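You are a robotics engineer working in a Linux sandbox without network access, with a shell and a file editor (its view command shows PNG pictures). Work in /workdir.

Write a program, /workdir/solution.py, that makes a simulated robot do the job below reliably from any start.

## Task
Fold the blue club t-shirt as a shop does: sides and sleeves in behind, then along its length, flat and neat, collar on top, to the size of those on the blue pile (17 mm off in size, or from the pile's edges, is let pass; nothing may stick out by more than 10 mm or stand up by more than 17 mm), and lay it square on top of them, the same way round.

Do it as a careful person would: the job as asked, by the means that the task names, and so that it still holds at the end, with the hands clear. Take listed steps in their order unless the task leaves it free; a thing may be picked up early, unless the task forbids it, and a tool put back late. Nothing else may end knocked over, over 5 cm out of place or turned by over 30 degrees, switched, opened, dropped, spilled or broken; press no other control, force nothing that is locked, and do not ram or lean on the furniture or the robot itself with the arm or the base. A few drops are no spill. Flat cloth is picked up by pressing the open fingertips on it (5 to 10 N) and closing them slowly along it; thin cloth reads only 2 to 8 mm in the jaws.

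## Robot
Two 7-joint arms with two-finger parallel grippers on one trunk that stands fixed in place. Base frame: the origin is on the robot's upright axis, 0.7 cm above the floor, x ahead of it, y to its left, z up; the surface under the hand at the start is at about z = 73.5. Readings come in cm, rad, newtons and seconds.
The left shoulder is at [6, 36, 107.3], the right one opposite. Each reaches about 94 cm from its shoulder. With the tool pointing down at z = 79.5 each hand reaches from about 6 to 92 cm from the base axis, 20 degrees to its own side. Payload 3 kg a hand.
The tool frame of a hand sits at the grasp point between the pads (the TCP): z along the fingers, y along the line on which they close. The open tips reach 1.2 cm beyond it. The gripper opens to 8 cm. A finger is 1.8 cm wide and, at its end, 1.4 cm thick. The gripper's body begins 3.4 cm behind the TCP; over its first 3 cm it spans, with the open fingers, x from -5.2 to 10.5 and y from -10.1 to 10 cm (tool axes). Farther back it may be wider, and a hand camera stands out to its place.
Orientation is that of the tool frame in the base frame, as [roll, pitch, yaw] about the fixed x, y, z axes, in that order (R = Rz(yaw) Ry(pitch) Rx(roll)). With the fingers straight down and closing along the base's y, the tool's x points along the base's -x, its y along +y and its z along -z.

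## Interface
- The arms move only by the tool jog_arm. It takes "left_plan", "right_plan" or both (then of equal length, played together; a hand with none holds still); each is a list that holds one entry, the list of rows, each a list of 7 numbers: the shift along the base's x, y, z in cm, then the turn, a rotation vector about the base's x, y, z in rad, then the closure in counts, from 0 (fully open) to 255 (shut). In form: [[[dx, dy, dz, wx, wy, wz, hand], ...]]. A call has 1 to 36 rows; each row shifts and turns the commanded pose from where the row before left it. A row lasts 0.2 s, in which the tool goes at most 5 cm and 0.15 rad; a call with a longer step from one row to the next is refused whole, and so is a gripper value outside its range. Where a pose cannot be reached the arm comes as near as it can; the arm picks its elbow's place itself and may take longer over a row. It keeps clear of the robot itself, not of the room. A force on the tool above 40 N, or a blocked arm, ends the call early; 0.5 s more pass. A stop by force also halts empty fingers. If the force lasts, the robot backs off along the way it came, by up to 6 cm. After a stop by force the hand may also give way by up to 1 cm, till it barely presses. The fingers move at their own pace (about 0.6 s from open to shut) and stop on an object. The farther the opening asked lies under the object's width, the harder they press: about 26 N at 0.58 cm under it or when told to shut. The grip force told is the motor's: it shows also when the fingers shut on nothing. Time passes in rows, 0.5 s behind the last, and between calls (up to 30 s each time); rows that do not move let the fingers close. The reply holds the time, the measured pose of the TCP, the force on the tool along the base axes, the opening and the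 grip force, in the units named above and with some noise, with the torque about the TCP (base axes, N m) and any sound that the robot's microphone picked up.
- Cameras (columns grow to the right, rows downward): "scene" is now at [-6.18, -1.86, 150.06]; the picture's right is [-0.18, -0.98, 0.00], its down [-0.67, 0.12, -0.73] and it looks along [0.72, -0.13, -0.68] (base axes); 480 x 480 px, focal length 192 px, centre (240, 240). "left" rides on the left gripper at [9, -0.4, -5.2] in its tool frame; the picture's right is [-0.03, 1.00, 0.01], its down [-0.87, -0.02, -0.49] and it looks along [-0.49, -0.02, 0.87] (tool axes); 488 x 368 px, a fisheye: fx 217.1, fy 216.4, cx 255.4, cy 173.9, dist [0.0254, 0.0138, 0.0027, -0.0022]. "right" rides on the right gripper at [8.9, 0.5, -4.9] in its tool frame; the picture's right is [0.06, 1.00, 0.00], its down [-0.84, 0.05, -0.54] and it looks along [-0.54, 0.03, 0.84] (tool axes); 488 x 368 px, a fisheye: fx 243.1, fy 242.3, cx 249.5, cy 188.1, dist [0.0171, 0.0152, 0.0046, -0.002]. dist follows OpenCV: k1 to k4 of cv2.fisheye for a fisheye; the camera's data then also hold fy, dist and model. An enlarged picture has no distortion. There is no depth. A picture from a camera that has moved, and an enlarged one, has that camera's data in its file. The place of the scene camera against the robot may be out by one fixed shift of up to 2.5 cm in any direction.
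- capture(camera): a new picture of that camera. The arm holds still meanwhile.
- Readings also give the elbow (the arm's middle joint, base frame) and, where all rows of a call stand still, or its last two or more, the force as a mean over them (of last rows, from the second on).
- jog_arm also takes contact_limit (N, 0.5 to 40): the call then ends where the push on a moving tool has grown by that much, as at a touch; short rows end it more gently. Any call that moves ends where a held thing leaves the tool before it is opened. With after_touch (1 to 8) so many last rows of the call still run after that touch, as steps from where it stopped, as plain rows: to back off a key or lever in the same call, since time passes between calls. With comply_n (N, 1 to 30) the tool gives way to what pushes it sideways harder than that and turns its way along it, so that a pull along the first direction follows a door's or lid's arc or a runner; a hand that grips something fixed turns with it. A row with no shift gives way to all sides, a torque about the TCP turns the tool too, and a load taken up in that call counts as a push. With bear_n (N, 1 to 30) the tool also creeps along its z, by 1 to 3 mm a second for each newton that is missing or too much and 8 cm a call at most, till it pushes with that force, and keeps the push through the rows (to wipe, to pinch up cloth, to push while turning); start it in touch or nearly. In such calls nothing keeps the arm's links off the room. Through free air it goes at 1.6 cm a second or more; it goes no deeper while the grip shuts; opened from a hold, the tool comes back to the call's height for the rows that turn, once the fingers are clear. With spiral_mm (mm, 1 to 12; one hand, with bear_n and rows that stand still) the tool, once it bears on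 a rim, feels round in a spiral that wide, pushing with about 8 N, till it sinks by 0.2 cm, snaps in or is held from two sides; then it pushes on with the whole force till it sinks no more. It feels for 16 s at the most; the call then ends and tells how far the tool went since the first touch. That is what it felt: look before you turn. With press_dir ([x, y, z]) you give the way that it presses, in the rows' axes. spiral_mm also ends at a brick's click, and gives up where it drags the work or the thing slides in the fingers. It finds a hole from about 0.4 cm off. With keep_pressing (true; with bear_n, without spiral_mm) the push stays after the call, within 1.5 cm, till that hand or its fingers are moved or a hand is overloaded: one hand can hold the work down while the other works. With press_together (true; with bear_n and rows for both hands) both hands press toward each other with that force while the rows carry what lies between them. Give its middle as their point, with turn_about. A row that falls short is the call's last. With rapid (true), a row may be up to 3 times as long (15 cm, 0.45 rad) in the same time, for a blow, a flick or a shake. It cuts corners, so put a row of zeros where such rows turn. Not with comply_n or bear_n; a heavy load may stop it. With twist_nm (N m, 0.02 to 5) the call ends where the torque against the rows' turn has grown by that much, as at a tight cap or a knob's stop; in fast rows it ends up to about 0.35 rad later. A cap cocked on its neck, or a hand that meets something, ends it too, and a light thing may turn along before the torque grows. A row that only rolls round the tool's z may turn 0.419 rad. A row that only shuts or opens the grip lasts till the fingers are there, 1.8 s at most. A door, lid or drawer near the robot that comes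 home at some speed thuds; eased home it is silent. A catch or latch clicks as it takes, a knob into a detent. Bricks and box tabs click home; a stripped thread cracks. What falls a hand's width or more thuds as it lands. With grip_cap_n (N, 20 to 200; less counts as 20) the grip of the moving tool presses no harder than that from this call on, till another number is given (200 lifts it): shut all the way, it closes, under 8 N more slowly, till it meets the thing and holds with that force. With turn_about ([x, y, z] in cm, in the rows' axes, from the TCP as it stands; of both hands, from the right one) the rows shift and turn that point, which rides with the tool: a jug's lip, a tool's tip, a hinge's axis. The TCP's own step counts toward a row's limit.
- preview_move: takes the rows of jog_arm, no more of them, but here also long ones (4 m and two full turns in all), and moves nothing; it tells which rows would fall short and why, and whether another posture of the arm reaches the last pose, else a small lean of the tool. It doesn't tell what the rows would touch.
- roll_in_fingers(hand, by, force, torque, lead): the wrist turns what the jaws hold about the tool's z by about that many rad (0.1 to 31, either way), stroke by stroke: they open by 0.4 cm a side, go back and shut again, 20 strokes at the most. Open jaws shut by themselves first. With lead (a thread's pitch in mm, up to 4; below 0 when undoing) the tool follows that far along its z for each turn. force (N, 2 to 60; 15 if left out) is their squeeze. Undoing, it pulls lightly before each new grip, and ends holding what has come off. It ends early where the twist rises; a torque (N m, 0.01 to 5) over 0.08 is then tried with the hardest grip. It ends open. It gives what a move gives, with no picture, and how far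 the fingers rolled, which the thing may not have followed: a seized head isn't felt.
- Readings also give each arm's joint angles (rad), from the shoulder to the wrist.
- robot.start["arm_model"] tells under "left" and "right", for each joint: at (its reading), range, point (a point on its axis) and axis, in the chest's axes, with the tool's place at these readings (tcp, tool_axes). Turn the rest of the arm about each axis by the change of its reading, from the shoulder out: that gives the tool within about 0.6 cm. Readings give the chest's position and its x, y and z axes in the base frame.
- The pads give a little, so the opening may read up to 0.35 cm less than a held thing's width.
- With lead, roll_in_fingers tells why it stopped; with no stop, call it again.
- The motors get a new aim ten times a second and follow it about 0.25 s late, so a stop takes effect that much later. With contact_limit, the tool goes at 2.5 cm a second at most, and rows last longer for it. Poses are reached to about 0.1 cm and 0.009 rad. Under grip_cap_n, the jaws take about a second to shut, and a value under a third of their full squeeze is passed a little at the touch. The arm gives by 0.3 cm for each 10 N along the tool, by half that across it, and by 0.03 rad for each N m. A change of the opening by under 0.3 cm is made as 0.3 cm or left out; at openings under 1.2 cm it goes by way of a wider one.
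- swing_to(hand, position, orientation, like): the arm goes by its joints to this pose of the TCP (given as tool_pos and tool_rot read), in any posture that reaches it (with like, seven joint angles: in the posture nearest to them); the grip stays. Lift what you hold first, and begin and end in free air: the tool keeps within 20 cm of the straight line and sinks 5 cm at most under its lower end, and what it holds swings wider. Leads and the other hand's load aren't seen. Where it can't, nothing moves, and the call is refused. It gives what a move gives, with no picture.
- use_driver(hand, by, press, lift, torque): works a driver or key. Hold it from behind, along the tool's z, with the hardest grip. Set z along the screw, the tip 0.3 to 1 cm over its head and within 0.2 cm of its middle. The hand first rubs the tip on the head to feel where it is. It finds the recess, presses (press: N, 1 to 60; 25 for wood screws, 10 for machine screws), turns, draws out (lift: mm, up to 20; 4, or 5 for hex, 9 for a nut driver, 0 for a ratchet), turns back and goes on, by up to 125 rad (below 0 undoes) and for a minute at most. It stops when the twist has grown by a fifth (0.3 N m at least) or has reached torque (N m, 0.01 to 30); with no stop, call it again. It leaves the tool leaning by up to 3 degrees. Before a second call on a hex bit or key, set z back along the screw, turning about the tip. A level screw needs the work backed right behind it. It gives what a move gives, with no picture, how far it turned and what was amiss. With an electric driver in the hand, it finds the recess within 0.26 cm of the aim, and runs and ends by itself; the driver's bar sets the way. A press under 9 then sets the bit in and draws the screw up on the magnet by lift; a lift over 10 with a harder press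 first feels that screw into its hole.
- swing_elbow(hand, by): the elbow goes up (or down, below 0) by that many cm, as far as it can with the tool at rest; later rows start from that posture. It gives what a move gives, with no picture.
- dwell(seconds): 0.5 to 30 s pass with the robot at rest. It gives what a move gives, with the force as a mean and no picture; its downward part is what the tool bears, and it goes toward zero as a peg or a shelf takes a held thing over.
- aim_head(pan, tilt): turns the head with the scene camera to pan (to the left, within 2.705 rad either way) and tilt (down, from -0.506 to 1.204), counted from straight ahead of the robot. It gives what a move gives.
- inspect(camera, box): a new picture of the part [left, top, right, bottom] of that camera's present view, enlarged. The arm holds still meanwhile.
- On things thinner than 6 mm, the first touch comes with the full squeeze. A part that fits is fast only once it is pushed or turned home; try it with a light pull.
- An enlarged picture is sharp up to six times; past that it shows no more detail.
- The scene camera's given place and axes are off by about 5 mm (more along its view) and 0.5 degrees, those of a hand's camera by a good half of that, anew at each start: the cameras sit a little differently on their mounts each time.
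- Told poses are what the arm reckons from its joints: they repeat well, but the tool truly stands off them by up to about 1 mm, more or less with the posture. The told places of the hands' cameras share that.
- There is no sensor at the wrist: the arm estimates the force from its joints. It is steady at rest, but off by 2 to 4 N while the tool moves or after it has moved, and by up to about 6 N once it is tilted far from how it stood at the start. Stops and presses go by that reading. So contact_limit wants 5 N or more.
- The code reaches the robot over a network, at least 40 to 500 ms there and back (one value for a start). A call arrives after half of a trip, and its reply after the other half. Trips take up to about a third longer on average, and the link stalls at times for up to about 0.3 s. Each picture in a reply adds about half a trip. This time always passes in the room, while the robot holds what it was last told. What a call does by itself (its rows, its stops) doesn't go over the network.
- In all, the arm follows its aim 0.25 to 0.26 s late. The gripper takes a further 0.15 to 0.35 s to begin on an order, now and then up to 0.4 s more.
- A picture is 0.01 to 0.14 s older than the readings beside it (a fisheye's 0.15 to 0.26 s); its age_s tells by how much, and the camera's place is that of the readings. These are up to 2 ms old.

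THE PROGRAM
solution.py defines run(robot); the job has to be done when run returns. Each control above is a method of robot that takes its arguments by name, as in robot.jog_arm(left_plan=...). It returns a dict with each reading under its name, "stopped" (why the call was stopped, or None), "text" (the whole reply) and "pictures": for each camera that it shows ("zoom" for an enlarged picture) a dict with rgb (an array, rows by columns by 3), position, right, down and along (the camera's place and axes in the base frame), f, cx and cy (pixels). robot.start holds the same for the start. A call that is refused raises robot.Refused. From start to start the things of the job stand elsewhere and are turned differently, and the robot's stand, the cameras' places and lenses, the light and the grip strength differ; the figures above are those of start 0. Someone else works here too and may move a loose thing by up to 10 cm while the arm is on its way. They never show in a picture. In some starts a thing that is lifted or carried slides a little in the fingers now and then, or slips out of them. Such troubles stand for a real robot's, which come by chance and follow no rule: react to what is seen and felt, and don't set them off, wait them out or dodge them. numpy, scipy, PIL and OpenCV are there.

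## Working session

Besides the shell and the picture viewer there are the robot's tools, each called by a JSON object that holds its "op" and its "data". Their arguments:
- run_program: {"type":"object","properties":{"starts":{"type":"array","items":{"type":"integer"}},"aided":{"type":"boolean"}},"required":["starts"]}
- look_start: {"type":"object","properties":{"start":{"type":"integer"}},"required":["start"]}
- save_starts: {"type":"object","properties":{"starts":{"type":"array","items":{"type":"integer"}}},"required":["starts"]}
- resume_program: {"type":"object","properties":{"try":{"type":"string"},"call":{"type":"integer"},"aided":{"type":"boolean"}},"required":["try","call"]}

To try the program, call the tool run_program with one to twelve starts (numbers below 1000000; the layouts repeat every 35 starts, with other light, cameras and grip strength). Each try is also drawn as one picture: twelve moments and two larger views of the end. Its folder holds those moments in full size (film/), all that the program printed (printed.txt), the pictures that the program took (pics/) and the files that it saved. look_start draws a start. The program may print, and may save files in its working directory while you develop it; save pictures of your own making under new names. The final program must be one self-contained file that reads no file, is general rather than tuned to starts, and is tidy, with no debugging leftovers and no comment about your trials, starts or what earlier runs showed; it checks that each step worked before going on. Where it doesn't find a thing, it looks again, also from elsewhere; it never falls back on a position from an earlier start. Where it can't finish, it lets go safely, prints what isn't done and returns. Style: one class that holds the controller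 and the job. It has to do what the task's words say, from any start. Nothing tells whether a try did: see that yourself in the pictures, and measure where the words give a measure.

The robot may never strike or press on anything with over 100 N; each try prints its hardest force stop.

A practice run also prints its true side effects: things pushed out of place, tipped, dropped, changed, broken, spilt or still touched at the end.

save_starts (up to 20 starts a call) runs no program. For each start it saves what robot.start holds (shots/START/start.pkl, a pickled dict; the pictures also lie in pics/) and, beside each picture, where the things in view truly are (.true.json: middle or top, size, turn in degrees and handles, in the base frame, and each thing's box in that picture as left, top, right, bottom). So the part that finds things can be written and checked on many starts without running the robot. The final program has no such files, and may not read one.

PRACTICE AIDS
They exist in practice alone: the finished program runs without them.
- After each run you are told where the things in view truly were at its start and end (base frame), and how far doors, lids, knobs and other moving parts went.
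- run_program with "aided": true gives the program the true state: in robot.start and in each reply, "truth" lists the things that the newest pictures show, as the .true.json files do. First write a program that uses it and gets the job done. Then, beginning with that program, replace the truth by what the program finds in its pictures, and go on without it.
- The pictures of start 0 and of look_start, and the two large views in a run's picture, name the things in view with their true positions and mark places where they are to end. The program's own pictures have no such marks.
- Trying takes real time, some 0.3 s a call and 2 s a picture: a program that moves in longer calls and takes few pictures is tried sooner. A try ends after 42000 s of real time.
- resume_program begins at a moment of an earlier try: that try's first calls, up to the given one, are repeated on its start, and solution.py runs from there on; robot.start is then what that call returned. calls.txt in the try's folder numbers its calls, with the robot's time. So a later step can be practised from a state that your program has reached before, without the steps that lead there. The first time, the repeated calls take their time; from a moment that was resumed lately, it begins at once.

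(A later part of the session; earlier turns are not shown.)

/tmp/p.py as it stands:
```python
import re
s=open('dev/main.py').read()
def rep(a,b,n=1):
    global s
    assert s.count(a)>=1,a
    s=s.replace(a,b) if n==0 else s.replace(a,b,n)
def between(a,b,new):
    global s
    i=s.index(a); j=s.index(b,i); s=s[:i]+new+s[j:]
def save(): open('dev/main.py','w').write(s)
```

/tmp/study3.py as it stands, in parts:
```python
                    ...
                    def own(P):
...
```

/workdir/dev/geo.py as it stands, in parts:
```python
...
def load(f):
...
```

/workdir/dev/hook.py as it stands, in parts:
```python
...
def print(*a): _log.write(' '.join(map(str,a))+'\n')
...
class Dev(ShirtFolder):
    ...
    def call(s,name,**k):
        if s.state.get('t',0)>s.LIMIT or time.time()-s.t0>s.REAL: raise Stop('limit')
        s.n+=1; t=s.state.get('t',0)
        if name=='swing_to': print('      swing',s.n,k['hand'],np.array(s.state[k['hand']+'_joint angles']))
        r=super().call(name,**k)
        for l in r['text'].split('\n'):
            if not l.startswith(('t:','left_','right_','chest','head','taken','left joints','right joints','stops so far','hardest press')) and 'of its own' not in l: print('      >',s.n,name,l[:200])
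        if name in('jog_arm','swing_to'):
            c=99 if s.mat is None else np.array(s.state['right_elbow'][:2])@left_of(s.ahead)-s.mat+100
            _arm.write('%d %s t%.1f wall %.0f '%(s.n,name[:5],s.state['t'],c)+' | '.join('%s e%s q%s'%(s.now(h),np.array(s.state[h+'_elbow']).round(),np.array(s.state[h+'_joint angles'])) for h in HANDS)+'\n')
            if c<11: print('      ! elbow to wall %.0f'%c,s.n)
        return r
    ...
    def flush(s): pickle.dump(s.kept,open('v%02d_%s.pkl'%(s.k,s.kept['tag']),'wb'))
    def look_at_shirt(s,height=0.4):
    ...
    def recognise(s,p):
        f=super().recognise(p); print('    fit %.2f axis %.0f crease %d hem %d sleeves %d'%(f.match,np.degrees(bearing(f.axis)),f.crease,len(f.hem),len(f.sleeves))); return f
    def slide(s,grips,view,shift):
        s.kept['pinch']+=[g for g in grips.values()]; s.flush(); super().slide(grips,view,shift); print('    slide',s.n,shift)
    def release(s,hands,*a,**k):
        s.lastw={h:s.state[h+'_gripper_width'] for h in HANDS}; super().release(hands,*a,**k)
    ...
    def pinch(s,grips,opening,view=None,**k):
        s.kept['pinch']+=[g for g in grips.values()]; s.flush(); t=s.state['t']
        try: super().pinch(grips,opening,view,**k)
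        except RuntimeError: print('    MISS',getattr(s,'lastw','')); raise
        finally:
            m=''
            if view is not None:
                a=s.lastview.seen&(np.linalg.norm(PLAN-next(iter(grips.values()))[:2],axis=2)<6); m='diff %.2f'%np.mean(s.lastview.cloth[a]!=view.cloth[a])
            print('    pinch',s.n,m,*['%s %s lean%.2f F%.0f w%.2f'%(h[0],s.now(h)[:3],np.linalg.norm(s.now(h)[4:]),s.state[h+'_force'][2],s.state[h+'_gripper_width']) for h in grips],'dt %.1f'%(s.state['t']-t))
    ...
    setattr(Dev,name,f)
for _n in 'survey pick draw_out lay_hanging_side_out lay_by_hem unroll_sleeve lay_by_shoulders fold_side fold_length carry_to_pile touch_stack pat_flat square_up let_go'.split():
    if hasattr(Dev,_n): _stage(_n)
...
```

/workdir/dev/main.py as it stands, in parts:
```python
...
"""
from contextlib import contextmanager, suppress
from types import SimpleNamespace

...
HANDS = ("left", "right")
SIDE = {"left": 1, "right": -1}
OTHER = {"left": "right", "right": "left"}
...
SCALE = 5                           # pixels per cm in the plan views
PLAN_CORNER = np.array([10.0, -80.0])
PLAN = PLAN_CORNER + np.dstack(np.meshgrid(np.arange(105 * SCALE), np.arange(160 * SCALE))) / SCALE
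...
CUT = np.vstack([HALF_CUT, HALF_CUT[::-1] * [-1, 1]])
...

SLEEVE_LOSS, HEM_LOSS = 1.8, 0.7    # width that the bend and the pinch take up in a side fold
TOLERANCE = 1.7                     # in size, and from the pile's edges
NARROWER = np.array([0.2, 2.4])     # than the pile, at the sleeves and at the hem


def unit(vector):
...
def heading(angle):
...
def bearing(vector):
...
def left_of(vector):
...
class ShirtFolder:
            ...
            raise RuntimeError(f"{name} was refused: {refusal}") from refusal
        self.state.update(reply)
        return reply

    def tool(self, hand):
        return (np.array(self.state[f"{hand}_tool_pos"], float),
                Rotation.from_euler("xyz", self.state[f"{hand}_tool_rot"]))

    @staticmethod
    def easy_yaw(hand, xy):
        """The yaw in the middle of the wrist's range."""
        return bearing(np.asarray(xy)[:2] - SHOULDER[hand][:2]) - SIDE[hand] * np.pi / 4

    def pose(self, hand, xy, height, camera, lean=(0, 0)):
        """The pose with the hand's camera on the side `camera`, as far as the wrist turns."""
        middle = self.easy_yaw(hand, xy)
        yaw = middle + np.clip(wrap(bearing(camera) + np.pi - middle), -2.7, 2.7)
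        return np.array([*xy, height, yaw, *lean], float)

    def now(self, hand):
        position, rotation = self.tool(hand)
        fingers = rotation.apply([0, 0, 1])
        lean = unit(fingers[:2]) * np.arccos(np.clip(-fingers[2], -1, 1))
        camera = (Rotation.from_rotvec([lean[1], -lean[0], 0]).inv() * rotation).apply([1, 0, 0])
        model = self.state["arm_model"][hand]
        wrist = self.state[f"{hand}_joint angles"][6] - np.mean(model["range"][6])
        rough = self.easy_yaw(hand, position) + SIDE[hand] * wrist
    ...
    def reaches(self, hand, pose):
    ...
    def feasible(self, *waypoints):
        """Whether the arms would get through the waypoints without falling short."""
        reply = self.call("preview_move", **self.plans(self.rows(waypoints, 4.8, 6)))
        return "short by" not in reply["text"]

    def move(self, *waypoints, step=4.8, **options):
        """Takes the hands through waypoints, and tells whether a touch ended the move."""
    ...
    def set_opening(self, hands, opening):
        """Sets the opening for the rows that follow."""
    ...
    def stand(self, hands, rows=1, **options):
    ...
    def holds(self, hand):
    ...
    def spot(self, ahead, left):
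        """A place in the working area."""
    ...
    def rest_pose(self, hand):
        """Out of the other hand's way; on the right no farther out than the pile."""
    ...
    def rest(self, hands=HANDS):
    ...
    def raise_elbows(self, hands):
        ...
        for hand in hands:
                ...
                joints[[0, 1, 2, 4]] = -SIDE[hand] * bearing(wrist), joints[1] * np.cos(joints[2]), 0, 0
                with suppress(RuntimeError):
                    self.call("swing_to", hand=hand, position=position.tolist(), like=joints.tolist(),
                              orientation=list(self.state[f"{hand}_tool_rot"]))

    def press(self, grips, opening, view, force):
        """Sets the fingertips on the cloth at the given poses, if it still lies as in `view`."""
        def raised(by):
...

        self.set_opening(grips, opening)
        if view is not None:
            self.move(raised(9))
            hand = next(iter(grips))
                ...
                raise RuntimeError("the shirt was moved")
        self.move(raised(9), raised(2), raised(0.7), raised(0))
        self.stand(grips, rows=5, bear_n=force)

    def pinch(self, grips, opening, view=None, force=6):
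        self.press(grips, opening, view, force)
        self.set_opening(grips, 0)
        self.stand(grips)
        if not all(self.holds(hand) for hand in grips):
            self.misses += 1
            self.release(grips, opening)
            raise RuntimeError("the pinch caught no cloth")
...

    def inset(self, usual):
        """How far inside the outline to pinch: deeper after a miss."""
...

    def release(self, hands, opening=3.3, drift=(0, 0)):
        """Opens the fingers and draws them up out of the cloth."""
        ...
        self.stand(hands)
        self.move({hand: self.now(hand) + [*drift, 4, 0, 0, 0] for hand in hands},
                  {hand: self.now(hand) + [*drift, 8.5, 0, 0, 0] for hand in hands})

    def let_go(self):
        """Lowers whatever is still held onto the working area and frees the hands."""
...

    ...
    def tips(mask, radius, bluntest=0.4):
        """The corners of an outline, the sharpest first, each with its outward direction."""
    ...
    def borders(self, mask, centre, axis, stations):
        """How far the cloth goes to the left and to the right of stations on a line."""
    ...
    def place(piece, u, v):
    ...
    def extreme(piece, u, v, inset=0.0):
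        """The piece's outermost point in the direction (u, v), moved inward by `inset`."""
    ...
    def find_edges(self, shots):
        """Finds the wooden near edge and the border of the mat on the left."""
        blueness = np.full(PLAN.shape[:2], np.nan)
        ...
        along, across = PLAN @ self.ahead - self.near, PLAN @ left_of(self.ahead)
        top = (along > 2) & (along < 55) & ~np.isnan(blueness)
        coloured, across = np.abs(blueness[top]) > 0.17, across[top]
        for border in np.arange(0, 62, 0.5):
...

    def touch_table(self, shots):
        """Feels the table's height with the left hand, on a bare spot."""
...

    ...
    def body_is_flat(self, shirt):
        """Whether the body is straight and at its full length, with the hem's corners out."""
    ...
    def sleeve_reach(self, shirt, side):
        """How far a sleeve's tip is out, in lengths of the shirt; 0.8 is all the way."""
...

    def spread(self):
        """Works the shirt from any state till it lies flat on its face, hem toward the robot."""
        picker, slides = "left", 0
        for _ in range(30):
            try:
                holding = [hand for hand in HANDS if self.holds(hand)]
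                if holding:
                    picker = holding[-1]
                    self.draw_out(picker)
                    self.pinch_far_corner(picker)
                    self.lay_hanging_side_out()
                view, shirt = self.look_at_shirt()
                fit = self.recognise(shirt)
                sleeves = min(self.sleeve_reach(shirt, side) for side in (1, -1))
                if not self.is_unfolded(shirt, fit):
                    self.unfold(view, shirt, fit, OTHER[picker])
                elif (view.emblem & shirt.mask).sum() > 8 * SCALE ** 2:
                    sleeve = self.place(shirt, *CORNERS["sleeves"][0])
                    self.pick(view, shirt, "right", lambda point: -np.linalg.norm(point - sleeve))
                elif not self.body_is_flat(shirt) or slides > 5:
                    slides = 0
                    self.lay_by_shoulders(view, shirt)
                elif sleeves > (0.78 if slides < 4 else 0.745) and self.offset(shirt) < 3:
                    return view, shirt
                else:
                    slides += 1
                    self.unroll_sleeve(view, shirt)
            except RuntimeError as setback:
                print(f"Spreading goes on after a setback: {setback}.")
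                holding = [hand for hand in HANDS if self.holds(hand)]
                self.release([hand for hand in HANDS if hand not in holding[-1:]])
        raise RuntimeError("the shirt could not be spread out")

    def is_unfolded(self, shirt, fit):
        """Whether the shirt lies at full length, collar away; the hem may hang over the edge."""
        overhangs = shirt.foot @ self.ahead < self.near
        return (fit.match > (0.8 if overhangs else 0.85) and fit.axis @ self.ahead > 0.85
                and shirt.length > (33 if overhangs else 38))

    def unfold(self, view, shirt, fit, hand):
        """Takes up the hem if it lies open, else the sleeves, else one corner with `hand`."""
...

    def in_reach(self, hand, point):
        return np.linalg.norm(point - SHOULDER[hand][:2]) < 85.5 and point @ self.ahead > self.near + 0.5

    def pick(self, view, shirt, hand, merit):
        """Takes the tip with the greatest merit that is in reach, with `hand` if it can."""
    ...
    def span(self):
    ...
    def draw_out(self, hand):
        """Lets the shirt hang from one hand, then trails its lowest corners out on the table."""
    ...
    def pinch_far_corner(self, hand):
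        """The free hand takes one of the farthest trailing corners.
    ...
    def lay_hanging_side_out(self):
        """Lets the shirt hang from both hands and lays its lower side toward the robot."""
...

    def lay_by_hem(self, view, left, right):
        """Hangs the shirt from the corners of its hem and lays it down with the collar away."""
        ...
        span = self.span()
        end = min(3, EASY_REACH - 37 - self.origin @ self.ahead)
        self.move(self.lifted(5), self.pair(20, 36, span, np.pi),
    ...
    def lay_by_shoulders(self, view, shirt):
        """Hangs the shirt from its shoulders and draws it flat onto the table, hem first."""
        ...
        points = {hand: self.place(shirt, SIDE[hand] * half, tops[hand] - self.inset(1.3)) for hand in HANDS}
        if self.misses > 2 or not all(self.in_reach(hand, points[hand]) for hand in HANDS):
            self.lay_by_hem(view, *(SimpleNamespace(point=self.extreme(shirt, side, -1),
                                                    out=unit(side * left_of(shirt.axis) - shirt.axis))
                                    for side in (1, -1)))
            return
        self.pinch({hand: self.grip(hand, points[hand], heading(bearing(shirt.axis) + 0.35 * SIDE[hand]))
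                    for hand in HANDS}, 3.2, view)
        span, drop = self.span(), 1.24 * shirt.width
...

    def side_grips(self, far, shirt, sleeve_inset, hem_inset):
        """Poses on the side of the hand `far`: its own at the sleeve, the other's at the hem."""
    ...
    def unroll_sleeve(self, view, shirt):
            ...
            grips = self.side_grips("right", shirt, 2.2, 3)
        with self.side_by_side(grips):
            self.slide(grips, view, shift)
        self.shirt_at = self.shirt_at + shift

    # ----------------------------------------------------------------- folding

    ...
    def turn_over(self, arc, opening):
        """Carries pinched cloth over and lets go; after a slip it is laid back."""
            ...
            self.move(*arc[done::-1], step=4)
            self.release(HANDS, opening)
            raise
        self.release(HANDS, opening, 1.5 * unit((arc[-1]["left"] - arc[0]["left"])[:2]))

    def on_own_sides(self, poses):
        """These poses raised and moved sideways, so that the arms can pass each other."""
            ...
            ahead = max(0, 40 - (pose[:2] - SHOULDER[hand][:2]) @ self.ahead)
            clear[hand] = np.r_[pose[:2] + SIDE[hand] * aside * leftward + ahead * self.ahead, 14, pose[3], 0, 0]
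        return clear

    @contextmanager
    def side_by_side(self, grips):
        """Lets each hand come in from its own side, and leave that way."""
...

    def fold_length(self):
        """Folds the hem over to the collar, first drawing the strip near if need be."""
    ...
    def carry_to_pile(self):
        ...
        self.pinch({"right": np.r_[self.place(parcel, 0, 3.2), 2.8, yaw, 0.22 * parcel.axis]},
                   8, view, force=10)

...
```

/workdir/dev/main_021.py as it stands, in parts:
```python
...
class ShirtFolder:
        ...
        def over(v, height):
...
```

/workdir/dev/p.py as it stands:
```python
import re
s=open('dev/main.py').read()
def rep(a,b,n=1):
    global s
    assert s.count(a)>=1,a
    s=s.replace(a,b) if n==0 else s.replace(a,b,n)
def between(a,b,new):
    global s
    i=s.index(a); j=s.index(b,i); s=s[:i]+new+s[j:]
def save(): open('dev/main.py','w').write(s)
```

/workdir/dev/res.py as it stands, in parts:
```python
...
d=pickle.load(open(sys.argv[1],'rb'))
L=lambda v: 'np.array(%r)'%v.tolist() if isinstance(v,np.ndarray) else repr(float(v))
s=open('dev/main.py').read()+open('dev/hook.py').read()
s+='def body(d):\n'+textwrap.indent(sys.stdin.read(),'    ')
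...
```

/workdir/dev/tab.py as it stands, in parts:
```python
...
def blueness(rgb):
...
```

```bash
cd /workdir && python3 - <<'E'
exec(open('dev/p.py').read())
rep('return "short by" not in reply["text"]','return "fall short" not in reply["text"]')
# mat
rep('top = (along > 2) & (along < 55) & ~np.isnan(blueness)','top = (along > 2) & (along < 18) & ~np.isnan(blueness)')
between('        coloured, across =','    def touch_table','''        wooden, across = blueness[top] < -0.17, across[top]
        for border in np.arange(0, 62, 0.5):
            strip = np.abs(across - border) < 0.5
            if strip.any() and wooden[strip].mean() > 0.6:
                self.mat = border - 0.5
                return True
        return False

''')
rep('"""Finds the wooden near edge and the border of the mat on the left."""','"""Finds the table\'s wooden edges: the near one, and the one beside the mat on the left."""')
# press / slide / release
between('    def press(','        self.set_opening(grips, opening)\n        if view','''    @staticmethod
    def raised(poses, *heights):
        """The poses higher up: all by one height, or each by its own."""
        return {hand: pose + [0, 0, by, 0, 0, 0] for (hand, pose), by in zip(poses.items(), cycle(heights))}

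    def lifted(self, by, hands=HANDS):
        return self.raised({hand: self.now(hand) for hand in hands}, by)

    def press(self, grips, opening, view, force):
        """Sets the fingertips on the cloth at the given poses, if it still lies as in `view`."""
''')
rep('self.move(raised(9))','self.move(self.raised(grips, 9, 4))')
rep('self.move(raised(9), raised(2), raised(0.7), raised(0))','self.move(self.raised(grips, 9, 4), *(self.raised(grips, by) for by in (2, 0.7, 0)))')
rep('from types import','from itertools import cycle\nfrom types import')
between('    def slide(','    def release(','')
between('        self.move({hand: self.now(hand) + [*drift, 4, 0','    def let_go','''        with suppress(RuntimeError):
            self.move({hand: self.now(hand) + [*drift, 4, 0, 0, 0] for hand in hands},
                      {hand: self.now(hand) + [*drift, rise, 0, 0, 0] for hand in hands})

''')
rep('def release(self, hands, opening=3.3, drift=(0, 0)):','def release(self, hands, opening=3.3, drift=(0, 0), rise=8.5):')
rep('''        self.stand(grips)
        if not all(self.holds(hand) for hand in grips):
            self.misses += 1
            self.release(grips, opening)''','''        self.stand(grips, **while_closing)
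        if not all(self.holds(hand) for hand in grips):
            self.misses += 1
            self.release(grips, opening, rise=5)''')
rep('def pinch(self, grips, opening, view=None, force=6):','def pinch(self, grips, opening, view=None, force=6, **while_closing):')
rep('8, view, force=10)','8, view, force=10, bear_n=12)')
between('    def spread(','    def in_reach','''    def spread(self):
        """Works the shirt from any state till it lies flat on its face, hem toward the robot."""
        picker, unrolled = "left", 0
        for _ in range(30):
            try:
                holding = [hand for hand in HANDS if self.holds(hand)]
                if holding:
                    picker = holding[-1]
                    self.draw_out(picker)
                    self.pinch_far_corner(picker)
                    self.lay_hanging_side_out()
                view, shirt = self.look_at_shirt()
                sleeves = [self.sleeve_reach(shirt, side) for side in (1, -1)]
                face_up = (view.emblem & shirt.mask).sum() > 8 * SCALE ** 2
                if not self.is_unfolded(shirt):
                    self.unfold(view, shirt, OTHER[picker])
                elif face_up and shirt.foot @ self.ahead > self.near:
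                    self.flip(view, shirt)
                elif face_up or not self.body_is_flat(shirt):
                    unrolled = 0
                    self.lay_by_shoulders(view, shirt)
                elif self.offset(shirt) > 2:
                    self.slide("right", view, shirt)
                elif min(sleeves) < 0.775 and sum(sleeves) > unrolled + 0.02 or self.offset(shirt) < -4:
                    self.slide("left", view, shirt)
                    unrolled = sum(sleeves)
                else:
                    return view, shirt
            except RuntimeError as setback:
                print(f"Spreading goes on after a setback: {setback}.")
                holding = [hand for hand in HANDS if self.holds(hand)]
                self.release([hand for hand in HANDS if hand not in holding[-1:]])
        raise RuntimeError("the shirt could not be spread out")

    def is_unfolded(self, shirt):
        """Whether the outline is that of the cut, collar away; the hem may hang over the edge."""
        corners = np.array([self.place(shirt, u, v + shirt.length - CUT[:, 1].max()) for u, v in CUT])
        cut = cv2.fillPoly(np.zeros(PLAN.shape[:2]), [np.int32((corners - PLAN_CORNER) * SCALE)], 1) > 0
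        on_table = PLAN @ self.ahead > self.near
        return (cut & shirt.mask)[on_table].sum() > 0.82 * (cut | shirt.mask)[on_table].sum()

    def unfold(self, view, shirt, hand):
        """Takes up the hem if it lies open, else the sleeves, else one corner with `hand`."""
        fit = self.recognise(shirt)
        if self.take_corners(view, fit.hem, 0):
            self.lay_by_hem(self.span())
        elif self.take_corners(view, fit.sleeves, np.pi / 2):
            self.lay_hanging_side_out()
        elif shirt.mask.sum() > 600 * SCALE ** 2:
            self.pick(view, shirt, hand, lambda point: -point @ self.ahead)
        else:
            self.pick(view, shirt, hand,
                      lambda point: np.mean(np.linalg.norm(PLAN[shirt.mask] - point, axis=1) > 11))

    def take_corners(self, view, tips, splay):
        """Pinches a left and a right corner, and tells whether the arms could get there.

        `splay` is how far the cameras turn outward from the robot's side.
        """
        if self.misses > 1 or len(tips) < 2 or np.linalg.norm(tips[0].point - tips[1].point) < 20:
            return False
        back = bearing(left_of(tips[0].point - tips[1].point))
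        grips = {hand: self.grip(hand, tip.point - self.inset(1.6) * tip.out, heading(back - SIDE[hand] * splay))
                 for hand, tip in zip(HANDS, tips)}
        if not (all(self.in_reach(hand, grip[:2]) for hand, grip in grips.items())
                and self.feasible(self.on_own_sides(grips), grips, self.raised(grips, 12))):
            return False
        self.move(self.on_own_sides(grips))
        self.pinch(grips, 3.3, view)
        return True

''')
between('    def lay_by_hem(','        end = min(3','''    def hem_corner(self, shirt, side, inset):
        """A place to pinch at a corner of the hem, on the table even if the hem overhangs."""
        corner = self.extreme(shirt, side, -1, self.inset(inset))
        return corner + max(0, self.near + 0.8 - corner @ self.ahead) * shirt.axis

    def flip(self, view, shirt):
        """Takes each corner of the hem with the other side's hand, which turns the shirt over."""
        first, second = HANDS if self.origin[1] < 0 else HANDS[::-1]
        side = SIDE[first]
        outward = side * left_of(shirt.axis)
        self.rest([second])
        self.pinch({first: self.grip(first, self.hem_corner(shirt, -side, 1.6), shirt.axis)}, 3.3, view)
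        self.move(self.lifted(5, [first]),
                  {first: self.pose(first, self.place(shirt, 0, 6), 17, shirt.axis)},
                  {first: self.pose(first, self.place(shirt, 22 * side, 14), 9, shirt.axis + outward,
                                    -0.3 * (shirt.axis + outward))}, step=4)
        self.pinch({second: self.grip(second, self.hem_corner(shirt, side, 1.6), -shirt.axis - outward)}, 3.3)
        self.lay_by_hem(shirt.width - 4)

    def lay_by_hem(self, span):
        """Lets the shirt hang from the corners of its hem and lays it down with the collar away."""
''')
between('        if self.misses > 2 or not all(self.in_reach','        self.pinch({hand: self.grip(hand, points[hand], heading','''        if self.misses > 2 or not all(self.in_reach(hand, points[hand]) for hand in HANDS):
            grips = {hand: self.grip(hand, self.hem_corner(shirt, SIDE[hand], 1.6), -shirt.axis) for hand in HANDS}
            self.move(self.on_own_sides(grips))
            self.pinch(grips, 3.3, view)
            self.lay_by_hem(self.span())
            return
''')
between('    def side_grips(','    # ----------------------------------------------------------------- folding','''    def slide(self, hand, view, shirt):
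        """Draws the shirt to this hand's side under the fingertips, and sets it straight.

        This rolls the trailing sleeve out from under itself. Toward the things on the mat the
        hand goes with its narrow side first.
        """
        axis = heading(0.7 * bearing(self.ahead))
        offset = -1 if hand == "right" else min(12, self.mat - 18 - self.origin @ left_of(self.ahead))
        goal = SimpleNamespace(axis=axis, foot=self.spot(30.5, offset) - 30 * axis)
        start, end = ({hand: self.grip(hand, self.place(piece, SIDE[hand] * (shirt.width / 2 - 0.5), 0.61 * shirt.length),
                                       heading(bearing(piece.axis) - np.pi / 2 + 0.28 * SIDE[hand]))}
                      for piece in (shirt, goal))
        self.move({OTHER[hand]: self.rest_pose(OTHER[hand]), **self.raised(start, 9)})
        self.press(start, 8, view, 7)
        self.move({hand: self.now(hand) + end[hand] - start[hand]}, step=1.2, bear_n=7)
        self.move(self.lifted(6, [hand]))
        self.shirt_at = self.place(goal, 0, 22)

''')
rep('''            self.release(HANDS, opening)
            raise
        self.release(HANDS, opening, 1.5 * unit((arc[-1]["left"] - arc[0]["left"])[:2]))''','''            self.release(HANDS, opening, rise=4)
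            raise
        self.release(HANDS, opening, 1.5 * unit((arc[-1]["left"] - arc[0]["left"])[:2]), rise=4.5)''')
between('    @contextmanager','    def fold_length','''    def parting(self, poses):
        """Waypoints on which the hands leave for their own sides: the second one low and first."""
        first, second = poses
        clear = self.on_own_sides(poses)
        return self.raised({first: poses[first], second: clear[second]}, 6, -3), clear

    def fold(self, grips, arc, opening, view):
        """Comes in from the sides, pinches, turns the cloth over and leaves again."""
        self.move(self.on_own_sides(grips))
        try:
            self.pinch(grips, opening, view)
            self.turn_over(arc, opening)
        finally:
            self.move(*self.parting(self.lifted(0, grips)))

    def fold_side(self, far, view, shirt, lines):
        """Folds in the side of the hand `far`: it takes the sleeve, the other hand the hem.

        `lines` tells how far from the middle the fold lies at the sleeve and at the hem. The
        hand at the hem ducks as much as it must to pass under the other arm.
        """
        near, side = OTHER[far], SIDE[far]
        outward = side * left_of(shirt.axis)
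        sleeve = self.extreme(shirt, side, 0.5) - self.inset(1.2) * unit(outward + 0.45 * shirt.axis)
        for splay, duck, tilts in ((0, 0, (0.3, 0.3)), (0, 0.35, (0, 0.3)), (1, 0.35, (0, 0.15))):
            away = unit(shirt.axis + splay * outward)
            grips = {far: self.grip(far, sleeve, shirt.axis),
                     near: self.pose(near, self.hem_corner(shirt, side, 1.3), 1.8, -away, duck * away)}
            goals = {}
            for (hand, grip), line, tilt in zip(grips.items(), lines + FOLD_LOSS, tilts):
                flap = (grip[:2] - shirt.foot) @ outward - line
                goals[hand] = grip + [*(-2 * flap * outward), 0.8, 0, *(tilt * outward)]
                if not self.reaches(hand, goals[hand]):
                    goals[hand] = self.grip(hand, goals[hand][:2], -heading(grip[3])) + [0, 0, 1, 0, 0, 0]
            arc = self.arc(grips, goals, 0.85)
            if self.feasible(self.on_own_sides(grips), self.raised(grips, 9, 4), *arc, self.raised(goals, 4.5),
                             *self.parting(self.raised(goals, 4.5))):
                break
        self.fold(grips, arc, 2.8, view)

    def side_lines(self, shirt):
        """How far each side lies from the middle, at the sleeves and at the hem."""
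        top, hem = (self.borders(shirt.mask, shirt.foot, shirt.axis, stations * shirt.length)
                    for stations in (np.linspace(0.62, 0.85, 9), np.linspace(0.05, 0.25, 9)))
        return {hand: np.array([np.median(top[hand]), np.median(hem[hand])]) for hand in HANDS}

    def fold_sides(self, view, shirt):
        """Folds both sides in to the pile's width, a little narrower toward the hem."""
        half = shirt.width / 2
        wanted, error = (self.pile.width - NARROWER) / 2, np.zeros(2)
        for hand in ("right", "left"):
            width = shirt.width
            for _ in range(4):
                lines = self.side_lines(shirt)
                target = lines[hand][1] - half + wanted
                if hand == "left":
                    error = lines["right"] + target - 2 * wanted
                if np.abs(error).max() > 2.5:
                    raise RuntimeError("a side fold came out crooked")
                try:
                    self.fold_side(hand, view, shirt, target - 0.7 * error)
                except RuntimeError as setback:
                    print(f"The side fold had a setback: {setback}.")
                view, shirt = self.look_at_shirt()
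                if shirt.width < width - 2:
                    break
            else:
                raise RuntimeError("the sides could not be folded")

''')
rep('''        with self.side_by_side(grips):
            self.pinch(grips, 3.6, view)
            self.turn_over(self.arc(starts, goals, 0.73), 3.6)
''','''        self.fold(grips, self.arc(starts, goals, 0.73), 3.6, view)
''')
rep('from contextlib import contextmanager, suppress','from contextlib import suppress')
rep('SLEEVE_LOSS, HEM_LOSS = 1.8, 0.7    # width that the bend and the pinch take up in a side fold\n','')
rep('NARROWER = np.array([0.2, 2.4])     # than the pile, at the sleeves and at the hem\n','NARROWER = np.array([0.2, 2.4])     # than the pile, at the sleeves and at the hem\nFOLD_LOSS = np.array([1.8, 0.7])    # width that the bend and the pinch take up there\n')
rep('clear[hand] = np.r_[pose[:2] + SIDE[hand] * aside * leftward + ahead * self.ahead, 14, pose[3], 0, 0]','clear[hand] = np.r_[pose[:2] + SIDE[hand] * aside * leftward + ahead * self.ahead, 14, pose[3:]]')
save()
h=open('dev/hook.py').read()
i=h.index("    def slide("); j=h.index("    def release(")
h=h[:i]+'''    def press(s,grips,*a,**k):
        s.kept['pinch']+=[g for g in grips.values()]; s.flush(); super().press(grips,*a,**k)
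'''+h[j:]
h=h.replace("s.kept['pinch']+=[g for g in grips.values()]; s.flush(); t=s.state['t']","t=s.state['t']").replace('unroll_sleeve','slide flip')
h=h.replace("'stops so far','hardest press')","'stops so far','hardest press','every row')").replace("print('      >',s.n,name,l[:200])","print('      >',s.n,name,l.replace('out of reach, approached as far as the arm can','').replace('; another posture of the arm reaches the last pose','')[:130])").replace("and 'of its own' not in l","and 'of its own' not in l and 'as was asked' not in l")
open('dev/hook.py','w').write(h)
E
ls runs/031_start18/*.pkl | head -8; python3 dev/res.py runs/031_start18/v06_shirt.pkl <<'E'
d.REAL=900
v,s=d.spread()
E
```

```text
runs/031_start18/v01_pile.pkl
runs/031_start18/v02_shirt.pkl
runs/031_start18/v03_trail.pkl
runs/031_start18/v04_shirt.pkl
runs/031_start18/v05_shirt.pkl
runs/031_start18/v06_shirt.pkl
runs/031_start18/v07_shirt.pkl
runs/031_start18/v08_shirt.pkl
```

{"op": "resume_program", "data": {"try": "031_start18", "call": 70, "aided": true}}

```text
start 18: the program ran to its end; ended at 211 s after 33 calls; force stops 0; side effects: none; picture: runs/035_start18/film.png
truly, at the start (base frame, cm): blue club t-shirt middle [58.5, -6.8, 76.7], its own corners (two of the hem, then the upper outer ends) [[60.4, -7.0, 74.2], [55.7, -2.3, 74.2], [52.7, 0.7, 74.6], [66.7, -12.2, 74.2]], the middle of its top edge [55.6, 4.3, 74.2], 24% lying open; folded club t-shirt middle [56.0, -43.9, 77.1]; folded club t-shirt middle [56.4, -44.6, 75.1]; red spare spool middle [48.9, 39.8, 76.0], turned -61.0 degrees; pink leader spool middle [56.1, 43.2, 76.0], turned -101.0 degrees; blue washer tub middle [40.9, 42.2, 76.1], turned -147.0 degrees; green cleaner bottle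 middle [72.7, 40.9, 78.7], turned -105.0 degrees
truly, at the end (base frame, cm): blue club t-shirt middle [61.7, -1.6, 74.5], its own corners (two of the hem, then the upper outer ends) [[37.6, -12.1, 75.6], [42.5, 16.7, 75.2], [76.2, 20.4, 74.3], [68.6, -26.1, 74.9]], the middle of its top edge [80.6, -4.5, 74.3], 96% lying open; pink leader spool middle [56.1, 43.2, 76.0], turned -101.0 degrees; red spare spool middle [48.9, 39.8, 76.0], turned -61.0 degrees; green cleaner bottle middle [72.7, 40.9, 78.7], turned -105.0 degrees; purple wax stick middle [56.1, 51.5, 76.9], turned -70.0 degrees; amber oil dropper middle [65.4, 51.5, 78.3], turned -93.0 degrees; yellow grease jar middle [50.4, 51.0, 76.1], turned -93.0 degrees; blue washer tub middle [40.9, 42.2, 76.1], turned -147.0 degrees; orange bearing carton middle [42.6, 50.9, 76.2], turned -131.0 degrees; white swab tube middle [75.3, 52.8, 77.7], turned -115.0 degrees
```

```bash
cd /workdir && r=$(ls -d runs/* | tail -1); grep -v truth $r/log.txt | cut -c1-170; python3 dev/view.py 4 400 $r/v*shirt.pkl
```

```text
    look 2 c[61.9  8.4] a-7.2 L42.4 W31.3 area 1332 flat/sl 1 0.667 0.657 off 8.9 open 0.88 top 3.3
slide n2 t152 real2 right
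    look 13 c[62.5  1.1] a-13.1 L42.3 W31.8 area 1393 flat/sl 1 0.750 0.674 off 0.8 open 0.93 top 3.1
slide n13 t171 real55 left
    look 22 c[62.6 10.7] a-1.3 L41.9 W31.9 area 1397 flat/sl 1 0.704 0.794 off 12.2 open 0.95 top 2.7
slide n22 t193 real112 right
    look 31 c[60.8 -1.3] a-10.2 L42.0 W32.1 area 1435 flat/sl 1 0.809 0.788 off -1.4 open 0.96 top 2.3
end n31 t210 real159
```

View /tmp/m.png

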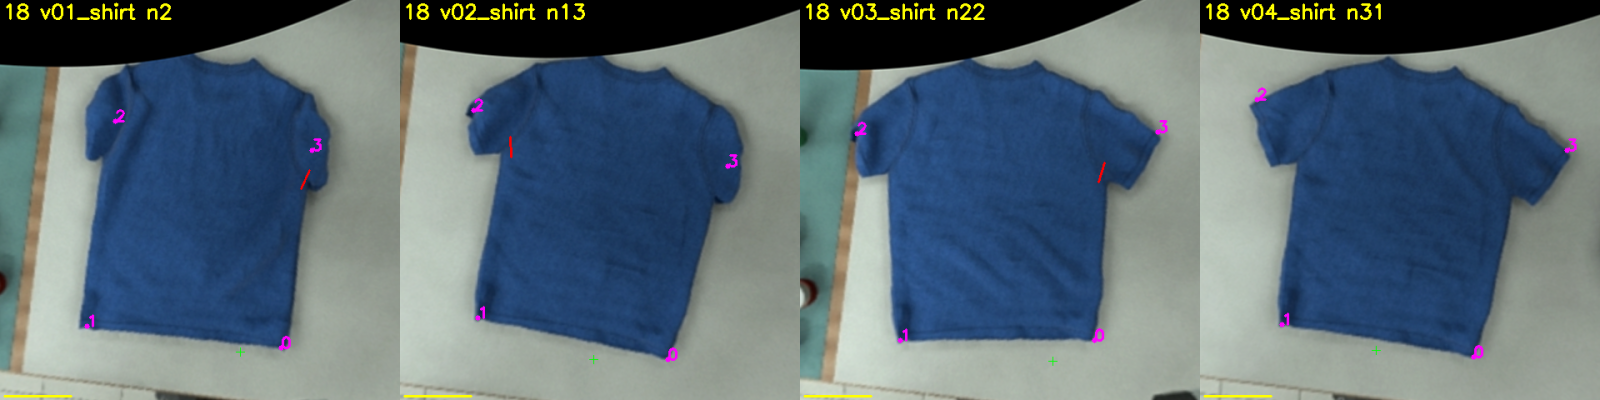

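```bash
cd /workdir && sed -i 's/0.61 \* shirt.length),/0.53 * shirt.length),/; s/(shirt.width \/ 2 - 0.5), 0.53/(shirt.width \/ 2 - 1), 0.53/; s/np.pi \/ 2 + 0.28 \* SIDE/np.pi \/ 2 + 0.2 * SIDE/' dev/main.py && python3 dev/res.py runs/031_start18/v06_shirt.pkl <<'E'
d.REAL=1200
d.fold_sides(*d.spread())
d.fold_length()
d.look_at_shirt(1.2)
E
```

```text
(no output)
```

{"op": "resume_program", "data": {"try": "031_start18", "call": 70, "aided": true}}

```text
start 18: the program ran to its end; ended at 303 s after 74 calls; force stops 0; side effects: none; picture: runs/036_start18/film.png
truly, at the start (base frame, cm): blue club t-shirt middle [58.5, -6.8, 76.7], its own corners (two of the hem, then the upper outer ends) [[60.4, -7.0, 74.2], [55.7, -2.3, 74.2], [52.7, 0.7, 74.6], [66.7, -12.2, 74.2]], the middle of its top edge [55.6, 4.3, 74.2], 24% lying open; folded club t-shirt middle [56.0, -43.9, 77.1]; folded club t-shirt middle [56.4, -44.6, 75.1]; red spare spool middle [48.9, 39.8, 76.0], turned -61.0 degrees; pink leader spool middle [56.1, 43.2, 76.0], turned -101.0 degrees; blue washer tub middle [40.9, 42.2, 76.1], turned -147.0 degrees; green cleaner bottle middle [72.7, 40.9, 78.7], turned -105.0 degrees
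truly, at the end (base frame, cm): blue club t-shirt middle [68.7, -2.4, 75.4], its own corners (two of the hem, then the upper outer ends) [[79.1, -5.1, 75.0], [80.5, -2.5, 74.3], [70.0, -6.2, 75.4], [70.7, -1.7, 75.8]], the middle of its top edge [78.5, -3.0, 74.3], 27% lying open; pink leader spool middle [56.1, 43.2, 76.0], turned -101.0 degrees; red spare spool middle [48.9, 39.8, 76.0], turned -61.0 degrees; green cleaner bottle middle [72.7, 40.9, 78.7], turned -105.0 degrees; purple wax stick middle [56.1, 51.5, 76.9], turned -70.0 degrees; amber oil dropper middle [65.4, 51.5, 78.3], turned -93.0 degrees; yellow grease jar middle [50.4, 51.0, 76.1], turned -93.0 degrees; blue washer tub middle [40.9, 42.2, 76.1], turned -147.0 degrees; orange bearing carton middle [42.6, 50.9, 76.2], turned -131.0 degrees; white swab tube middle [75.3, 52.8, 77.7], turned -115.0 degrees
```

```bash
cd /workdir && r=$(ls -d runs/* | tail -1); grep -v truth $r/log.txt | cut -c1-170; python3 dev/view.py 4 400 $r/v*shirt.pkl
```

```text
    look 2 c[61.8  8.4] a-7.3 L42.3 W31.2 area 1332 flat/sl 1 0.667 0.658 off 8.9 open 0.88 top 3.3
slide n2 t152 real2 right
    look 13 c[61.2 -0.2] a-8.1 L41.9 W32.2 area 1377 flat/sl 1 0.778 0.661 off 0.1 open 0.93 top 3.0
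slide n13 t169 real49 left
    look 22 c[62.5 10.8] a-1.7 L42.1 W32.1 area 1399 flat/sl 1 0.705 0.777 off 12.2 open 0.94 top 3.1
slide n22 t190 real92 right
    look 31 c[60.2 -1.3] a-6.8 L41.9 W32.2 area 1433 flat/sl 1 0.827 0.778 off -0.9 open 0.96 top 2.3
fold_side n31 t206 real135 right
    pinch 38 diff 0.06 r [ 68.2 -24.3   1.5] lean0.00 F4 w0.24 l [ 39.1 -12.7   1.5] lean0.00 F7 w0.35 dt 9.2
      swing 44 left [-1.6  0.4  1.7  2.2 -0.4  1.1 -1.4]
    look 45 c[60.1  1.9] a-7.5 L42.3 W24.9 area 1113 flat/sl 0 0.747 0.569 off 2.1 open 0.76 top 3.4
fold_side n45 t242 real242 left
    pinch 52 diff 0.01 l [73.5 21.   1.4] lean0.00 F8 w0.22 r [40.9 14.5  1.4] lean0.00 F7 w0.26 dt 8.6
    look 58 c[59.8 -1.1] a-7.3 L42.8 W18.2 area 771 flat/sl 0 0.507 0.485 off -0.9 open 0.52 top 3.4
fold_length n58 t276 real354
    look 60 c[59.8 -1. ] a-7.5 L42.7 W18.2 area 768 flat/sl 0 0.508 0.485 off -0.7 open 0.52 top 3.4
      > 65 jog_arm the right forearm leant on something, up to 22 N
      > 66 jog_arm the right forearm leant on something, up to 23 N
    pinch 66 diff 0.06 l [39.7  8.5  1.8] lean0.30 F1 w0.29 r [38.6 -4.6  1.8] lean0.30 F4 w0.33 dt 8.4
      > 67 jog_arm the right forearm leant on something, up to 12 N
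    look 72 c[69.7 -1.8] a-4.3 L21.7 W18.6 area 382 flat/sl 0 0.668 0.669 off 0.8 open 0.27 top 4.1
end n72 t302 real444
```

View /tmp/m.png

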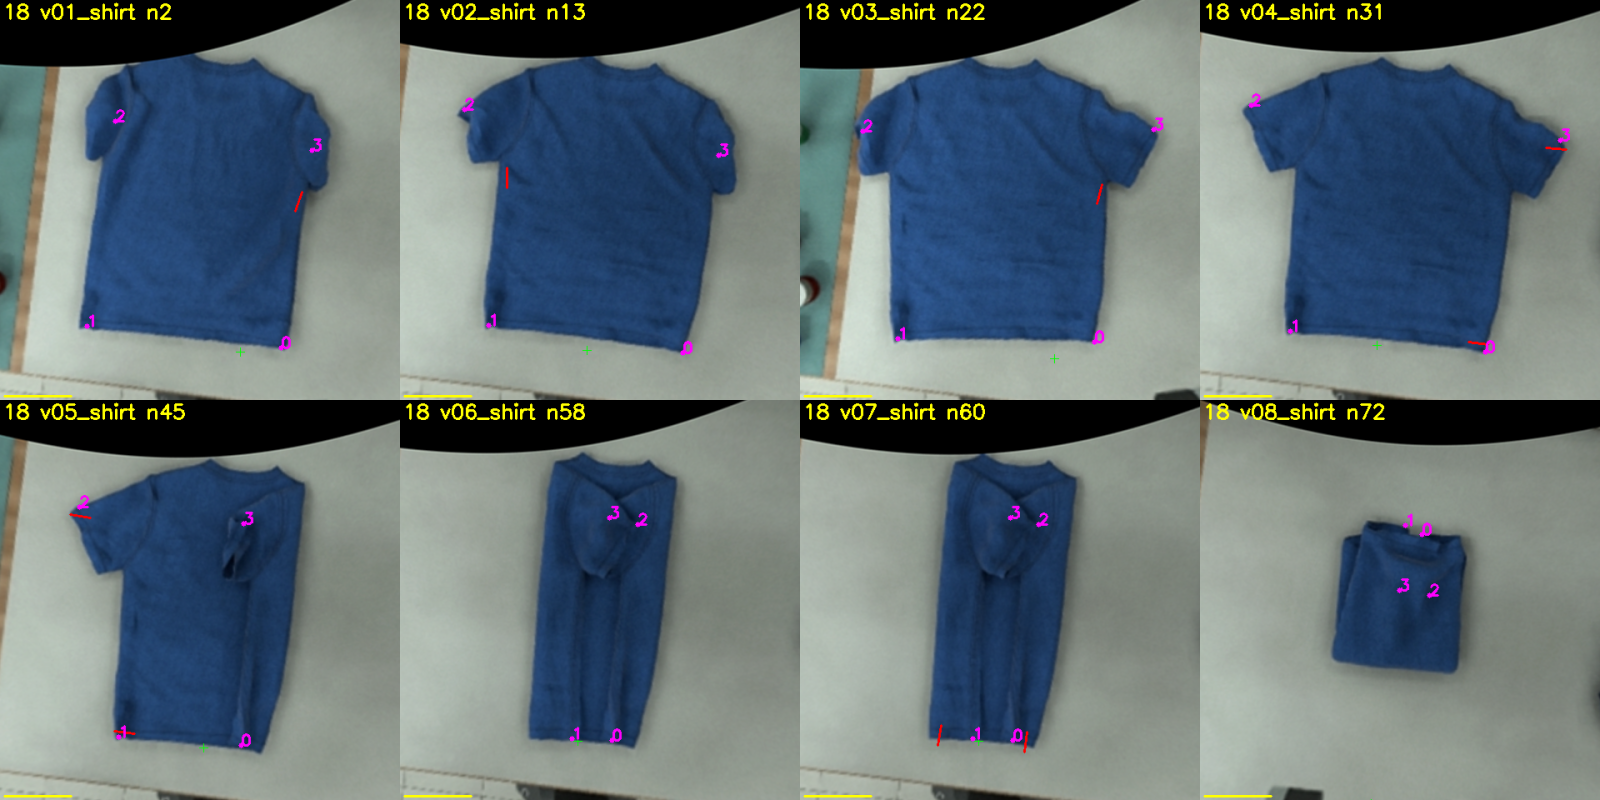

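```bash
cd /workdir && awk '$1>=56 && $1<=68' runs/036_start18/arm.txt | cut -c1-230; grep -H "leant" runs/*/log.txt | cut -c1-120; n=$(grep "leant" runs/031_start23/log.txt | head -1 | awk '{print $2}'); awk -v n=$n '$1>=n-1 && $1<=n+1' runs/031_start23/arm.txt | cut -c1-230; for s in 6 19 31; do n=$(grep -A3 ^fold_length runs/031_start$s/log.txt | grep pinch | awk '{print $2}'); awk -v n=$n '$1==n' runs/031_start$s/arm.txt | cut -c1-230; done; python3 -c "
import pickle; m=pickle.load(open('shots/0/start.pkl','rb'))['arm_model']['right']; print(m['range'])"
```

```text
56 jog_a t270.5 wall 30 [72.6 16.3 14.  -3.3  0.   0. ] e[ 31.  29. 127.] q[ 0.3  0.7  0.   1.6 -0.   0.9 -3. ] | [ 48.8 -16.9  14.1  -0.1   0.    0.3] e[ 16. -33. 138.] q[ 0.   0.1  0.4  2.6  0.6  0.4 -0. ]
57 jog_a t276.2 wall 31 [58.6 36.3 29.9 -1.7  0.  -0. ] e[ 13.  36. 139.] q[ 0.2 -0.  -0.2  2.2 -0.   1.  -1.7] | [51.1  3.  41.1  3.2  0.4  0. ] e[ 10. -31. 139.] q[ 0.3 -0.1  0.5  2.  -0.3  0.9 -2.3]
59 jog_a t277.7 wall 30 [58.5 36.2 30.1 -1.7 -0.   0. ] e[ 13.  36. 139.] q[ 0.2 -0.  -0.2  2.2 -0.   1.  -1.7] | [50.  -0.5 41.   3.2  0.4  0. ] e[  7. -32. 140.] q[ 0.3 -0.2  0.4  2.1 -0.3  0.9 -2.3]
61 jog_a t281.4 wall 31 [44.3 20.1 13.9 -1.7 -0.  -0.3] e[ 13.  33. 139.] q[ 0.4 -0.  -0.1  2.7  0.6  0.5 -1.9] | [ 48.9 -16.8  14.    1.4   0.    0.3] e[ 16. -32. 138.] q[ 0.2  0.1  0.2  2.6  0.6  0.4 -1.6]
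62 jog_a t283.8 wall 37 [39.6  8.3 11.2 -1.7 -0.  -0.3] e[ 16.  30. 138.] q[ 0.2  0.1  0.5  2.7  0.7  0.3 -1.7] | [38.5 -4.6  6.2  1.4  0.   0.3] e[ 21. -26. 135.] q[ 0.3  0.3  0.5  2.6  0.9  0.  -1.6]
64 jog_a t286.7 wall 38 [39.6  8.4  2.2 -1.7 -0.  -0.3] e[ 27.  31. 132.] q[-0.   0.5  0.6  2.6  0.3 -0.  -1.5] | [38.6 -4.6  2.2  1.4  0.   0.3] e[ 26. -26. 131.] q[ 0.3  0.5  0.6  2.5  1.  -0.1 -1.6]
65 jog_a t288.4 wall 38 [39.7  8.4  1.8 -1.7 -0.  -0.3] e[ 27.  31. 132.] q[ 0.   0.5  0.6  2.6  0.3 -0.  -1.5] | [38.6 -4.7  1.8  1.4  0.   0.3] e[ 26. -26. 131.] q[ 0.3  0.5  0.6  2.5  0.9 -0.1 -1.7]
66 jog_a t289.8 wall 38 [39.7  8.5  1.8 -1.7 -0.  -0.3] e[ 27.  31. 132.] q[ 0.   0.5  0.6  2.6  0.3 -0.  -1.5] | [38.6 -4.6  1.8  1.4  0.   0.3] e[ 26. -26. 131.] q[ 0.2  0.5  0.6  2.5  0.9 -0.1 -1.7]
67 jog_a t294.4 wall 38 [78.5  3.1  3.7 -1.7 -0.1 -0.4] e[ 38.  28. 108.] q[ 0.1  1.3  0.5  0.8 -0.1  1.  -1.4] | [76.2 -9.4  3.7  1.4 -0.2  0.3] e[ 37. -28. 113.] q[ 0.2  1.1  0.1  1.   0.3  1.1 -1.3]
68 jog_a t295.7 wall 38 [78.6  3.1  3.7 -1.7 -0.1 -0.4] e[ 38.  28. 108.] q[ 0.1  1.3  0.5  0.8 -0.1  1.  -1.4] | [76.2 -9.4  3.7  1.4 -0.2  0.3] e[ 37. -28. 113.] q[ 0.2  1.1  0.1  1.   0.3  1.1 -1.3]
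runs/017_start15/log.txt:   > the right forearm leant on something, up to 43 N
runs/017_start15/log.txt:   > the right forearm leant on something, up to 17 N
runs/017_start15/log.txt:   > the right forearm leant on something, up to 26 N
runs/017_start15/log.txt:   > the right forearm leant on something, up to 25 N
runs/017_start15/log.txt:   > the right forearm leant on something, up to 30 N
runs/017_start15/log.txt:   > the right forearm leant on something, up to 37 N
runs/017_start15/log.txt:   > the right forearm leant on something, up to 26 N
runs/018_start7/log.txt:      > 11 jog_arm the right forearm leant on something, up to 37 N
runs/031_start23/log.txt:      > 573 jog_arm the left forearm leant on something, up to 16 N
runs/031_start23/log.txt:      > 574 jog_arm the left forearm leant on something, up to 20 N
runs/031_start23/log.txt:      > 575 jog_arm the left forearm leant on something, up to 11 N
runs/031_start31/log.txt:      > 74 jog_arm the right wrist leant on something, up to 40 N
runs/031_start31/log.txt:      > 75 jog_arm the left forearm leant on something, up to 7 N
runs/036_start18/log.txt:      > 65 jog_arm the right forearm leant on something, up to 22 N
runs/036_start18/log.txt:      > 66 jog_arm the right forearm leant on something, up to 23 N
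runs/036_start18/log.txt:      > 67 jog_arm the right forearm leant on something, up to 12 N
572 jog_a t1456.7 wall 38 [39.  13.1  2.2 -1.6 -0.  -0.3] e[ 26.  34. 133.] q[-0.2  0.4  0.7  2.7  0.5 -0.  -1.6] | [39.   0.6  2.2  1.5  0.   0.3] e[ 24. -24. 132.] q[ 0.4  0.5  0.4  2.5  0.7 -0.  -1.4]
573 jog_a t1458.6 wall 39 [39.  12.9  1.5 -1.6 -0.  -0.3] e[ 26.  34. 133.] q[-0.2  0.5  0.7  2.7  0.5 -0.1 -1.6] | [39.1  0.8  1.7  1.5  0.   0.3] e[ 24. -23. 131.] q[ 0.4  0.5  0.4  2.5  0.7 -0.  -1.4]
574 jog_a t1460.2 wall 39 [39.1 12.9  1.6 -1.6 -0.  -0.3] e[ 26.  34. 133.] q[-0.2  0.5  0.7  2.7  0.5 -0.1 -1.6] | [39.2  0.8  1.7  1.5  0.   0.3] e[ 24. -23. 131.] q[ 0.4  0.5  0.4  2.5  0.7 -0.  -1.4]
120 jog_a t294.8 wall 34 [38.  16.4  1.8 -1.6 -0.  -0.3] e[ 26.  35. 133.] q[-0.2  0.4  0.8  2.7  1.  -0.  -2.1] | [37.6  4.5  1.8  1.5  0.   0.3] e[ 25. -23. 130.] q[ 0.5  0.5  0.4  2.4  0.  -0.  -0.8]
120 jog_a t272.9 wall 37 [37.9  5.   1.7 -1.6 -0.  -0.3] e[ 27.  29. 131.] q[ 0.1  0.5  0.6  2.6  0.1 -0.1 -1.2] | [38.  -5.3  1.6  1.5  0.   0.3] e[ 27. -28. 131.] q[ 0.2  0.5  0.5  2.6  0.1 -0.2 -1. ]
143 jog_a t346.1 wall 33 [44.6  1.4  1.6 -1.7 -0.  -0.3] e[ 29.  28. 129.] q[ 0.2  0.6  0.5  2.4  0.1  0.1 -1.2] | [44.6 -8.7  1.7  1.5  0.   0.3] e[ 28. -31. 131.] q[ 0.1  0.5  0.5  2.5  0.4 -0.  -1.4]
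[[-2.86234, 2.86234], [-1.72788, 1.72788], [-2.86234, 2.86234], [0.10472, 3.03687], [-2.86234, 2.86234], [-0.57596, 3.12414], [-3.64774, 2.07694]]
```

```bash
cd /workdir && ls runs/036_start18/film/ runs/031_start23/film/; grep -n "^6[3-7]" runs/036_start18/calls.txt | cut -c1-200; sed -n '133,137p' runs/036_start18/calls.txt | cut -c1-200
```

```text
runs/031_start23/film/:
00_0s.png
01_39s.png
02_94s.png
03_149s.png
04_240s.png
05_343s.png
06_529s.png
07_733s.png
08_911s.png
09_1074s.png
10_1333s.png
11_1467s.png

runs/036_start18/film/:
00_150s.png
01_159s.png
02_177s.png
03_190s.png
04_202s.png
05_213s.png
06_242s.png
07_255s.png
08_271s.png
09_287s.png
10_303s.png
11_303s.png
63:63 137.4 s jog_arm
64:64 141.9 s jog_arm
65:65 143.2 s jog_arm
66:66 144.2 s jog_arm
67:67 147.5 s jog_arm
133 284.0 s capture
134 286.7 s jog_arm
135 288.4 s jog_arm
136 289.8 s jog_arm
137 294.4 s jog_arm
```

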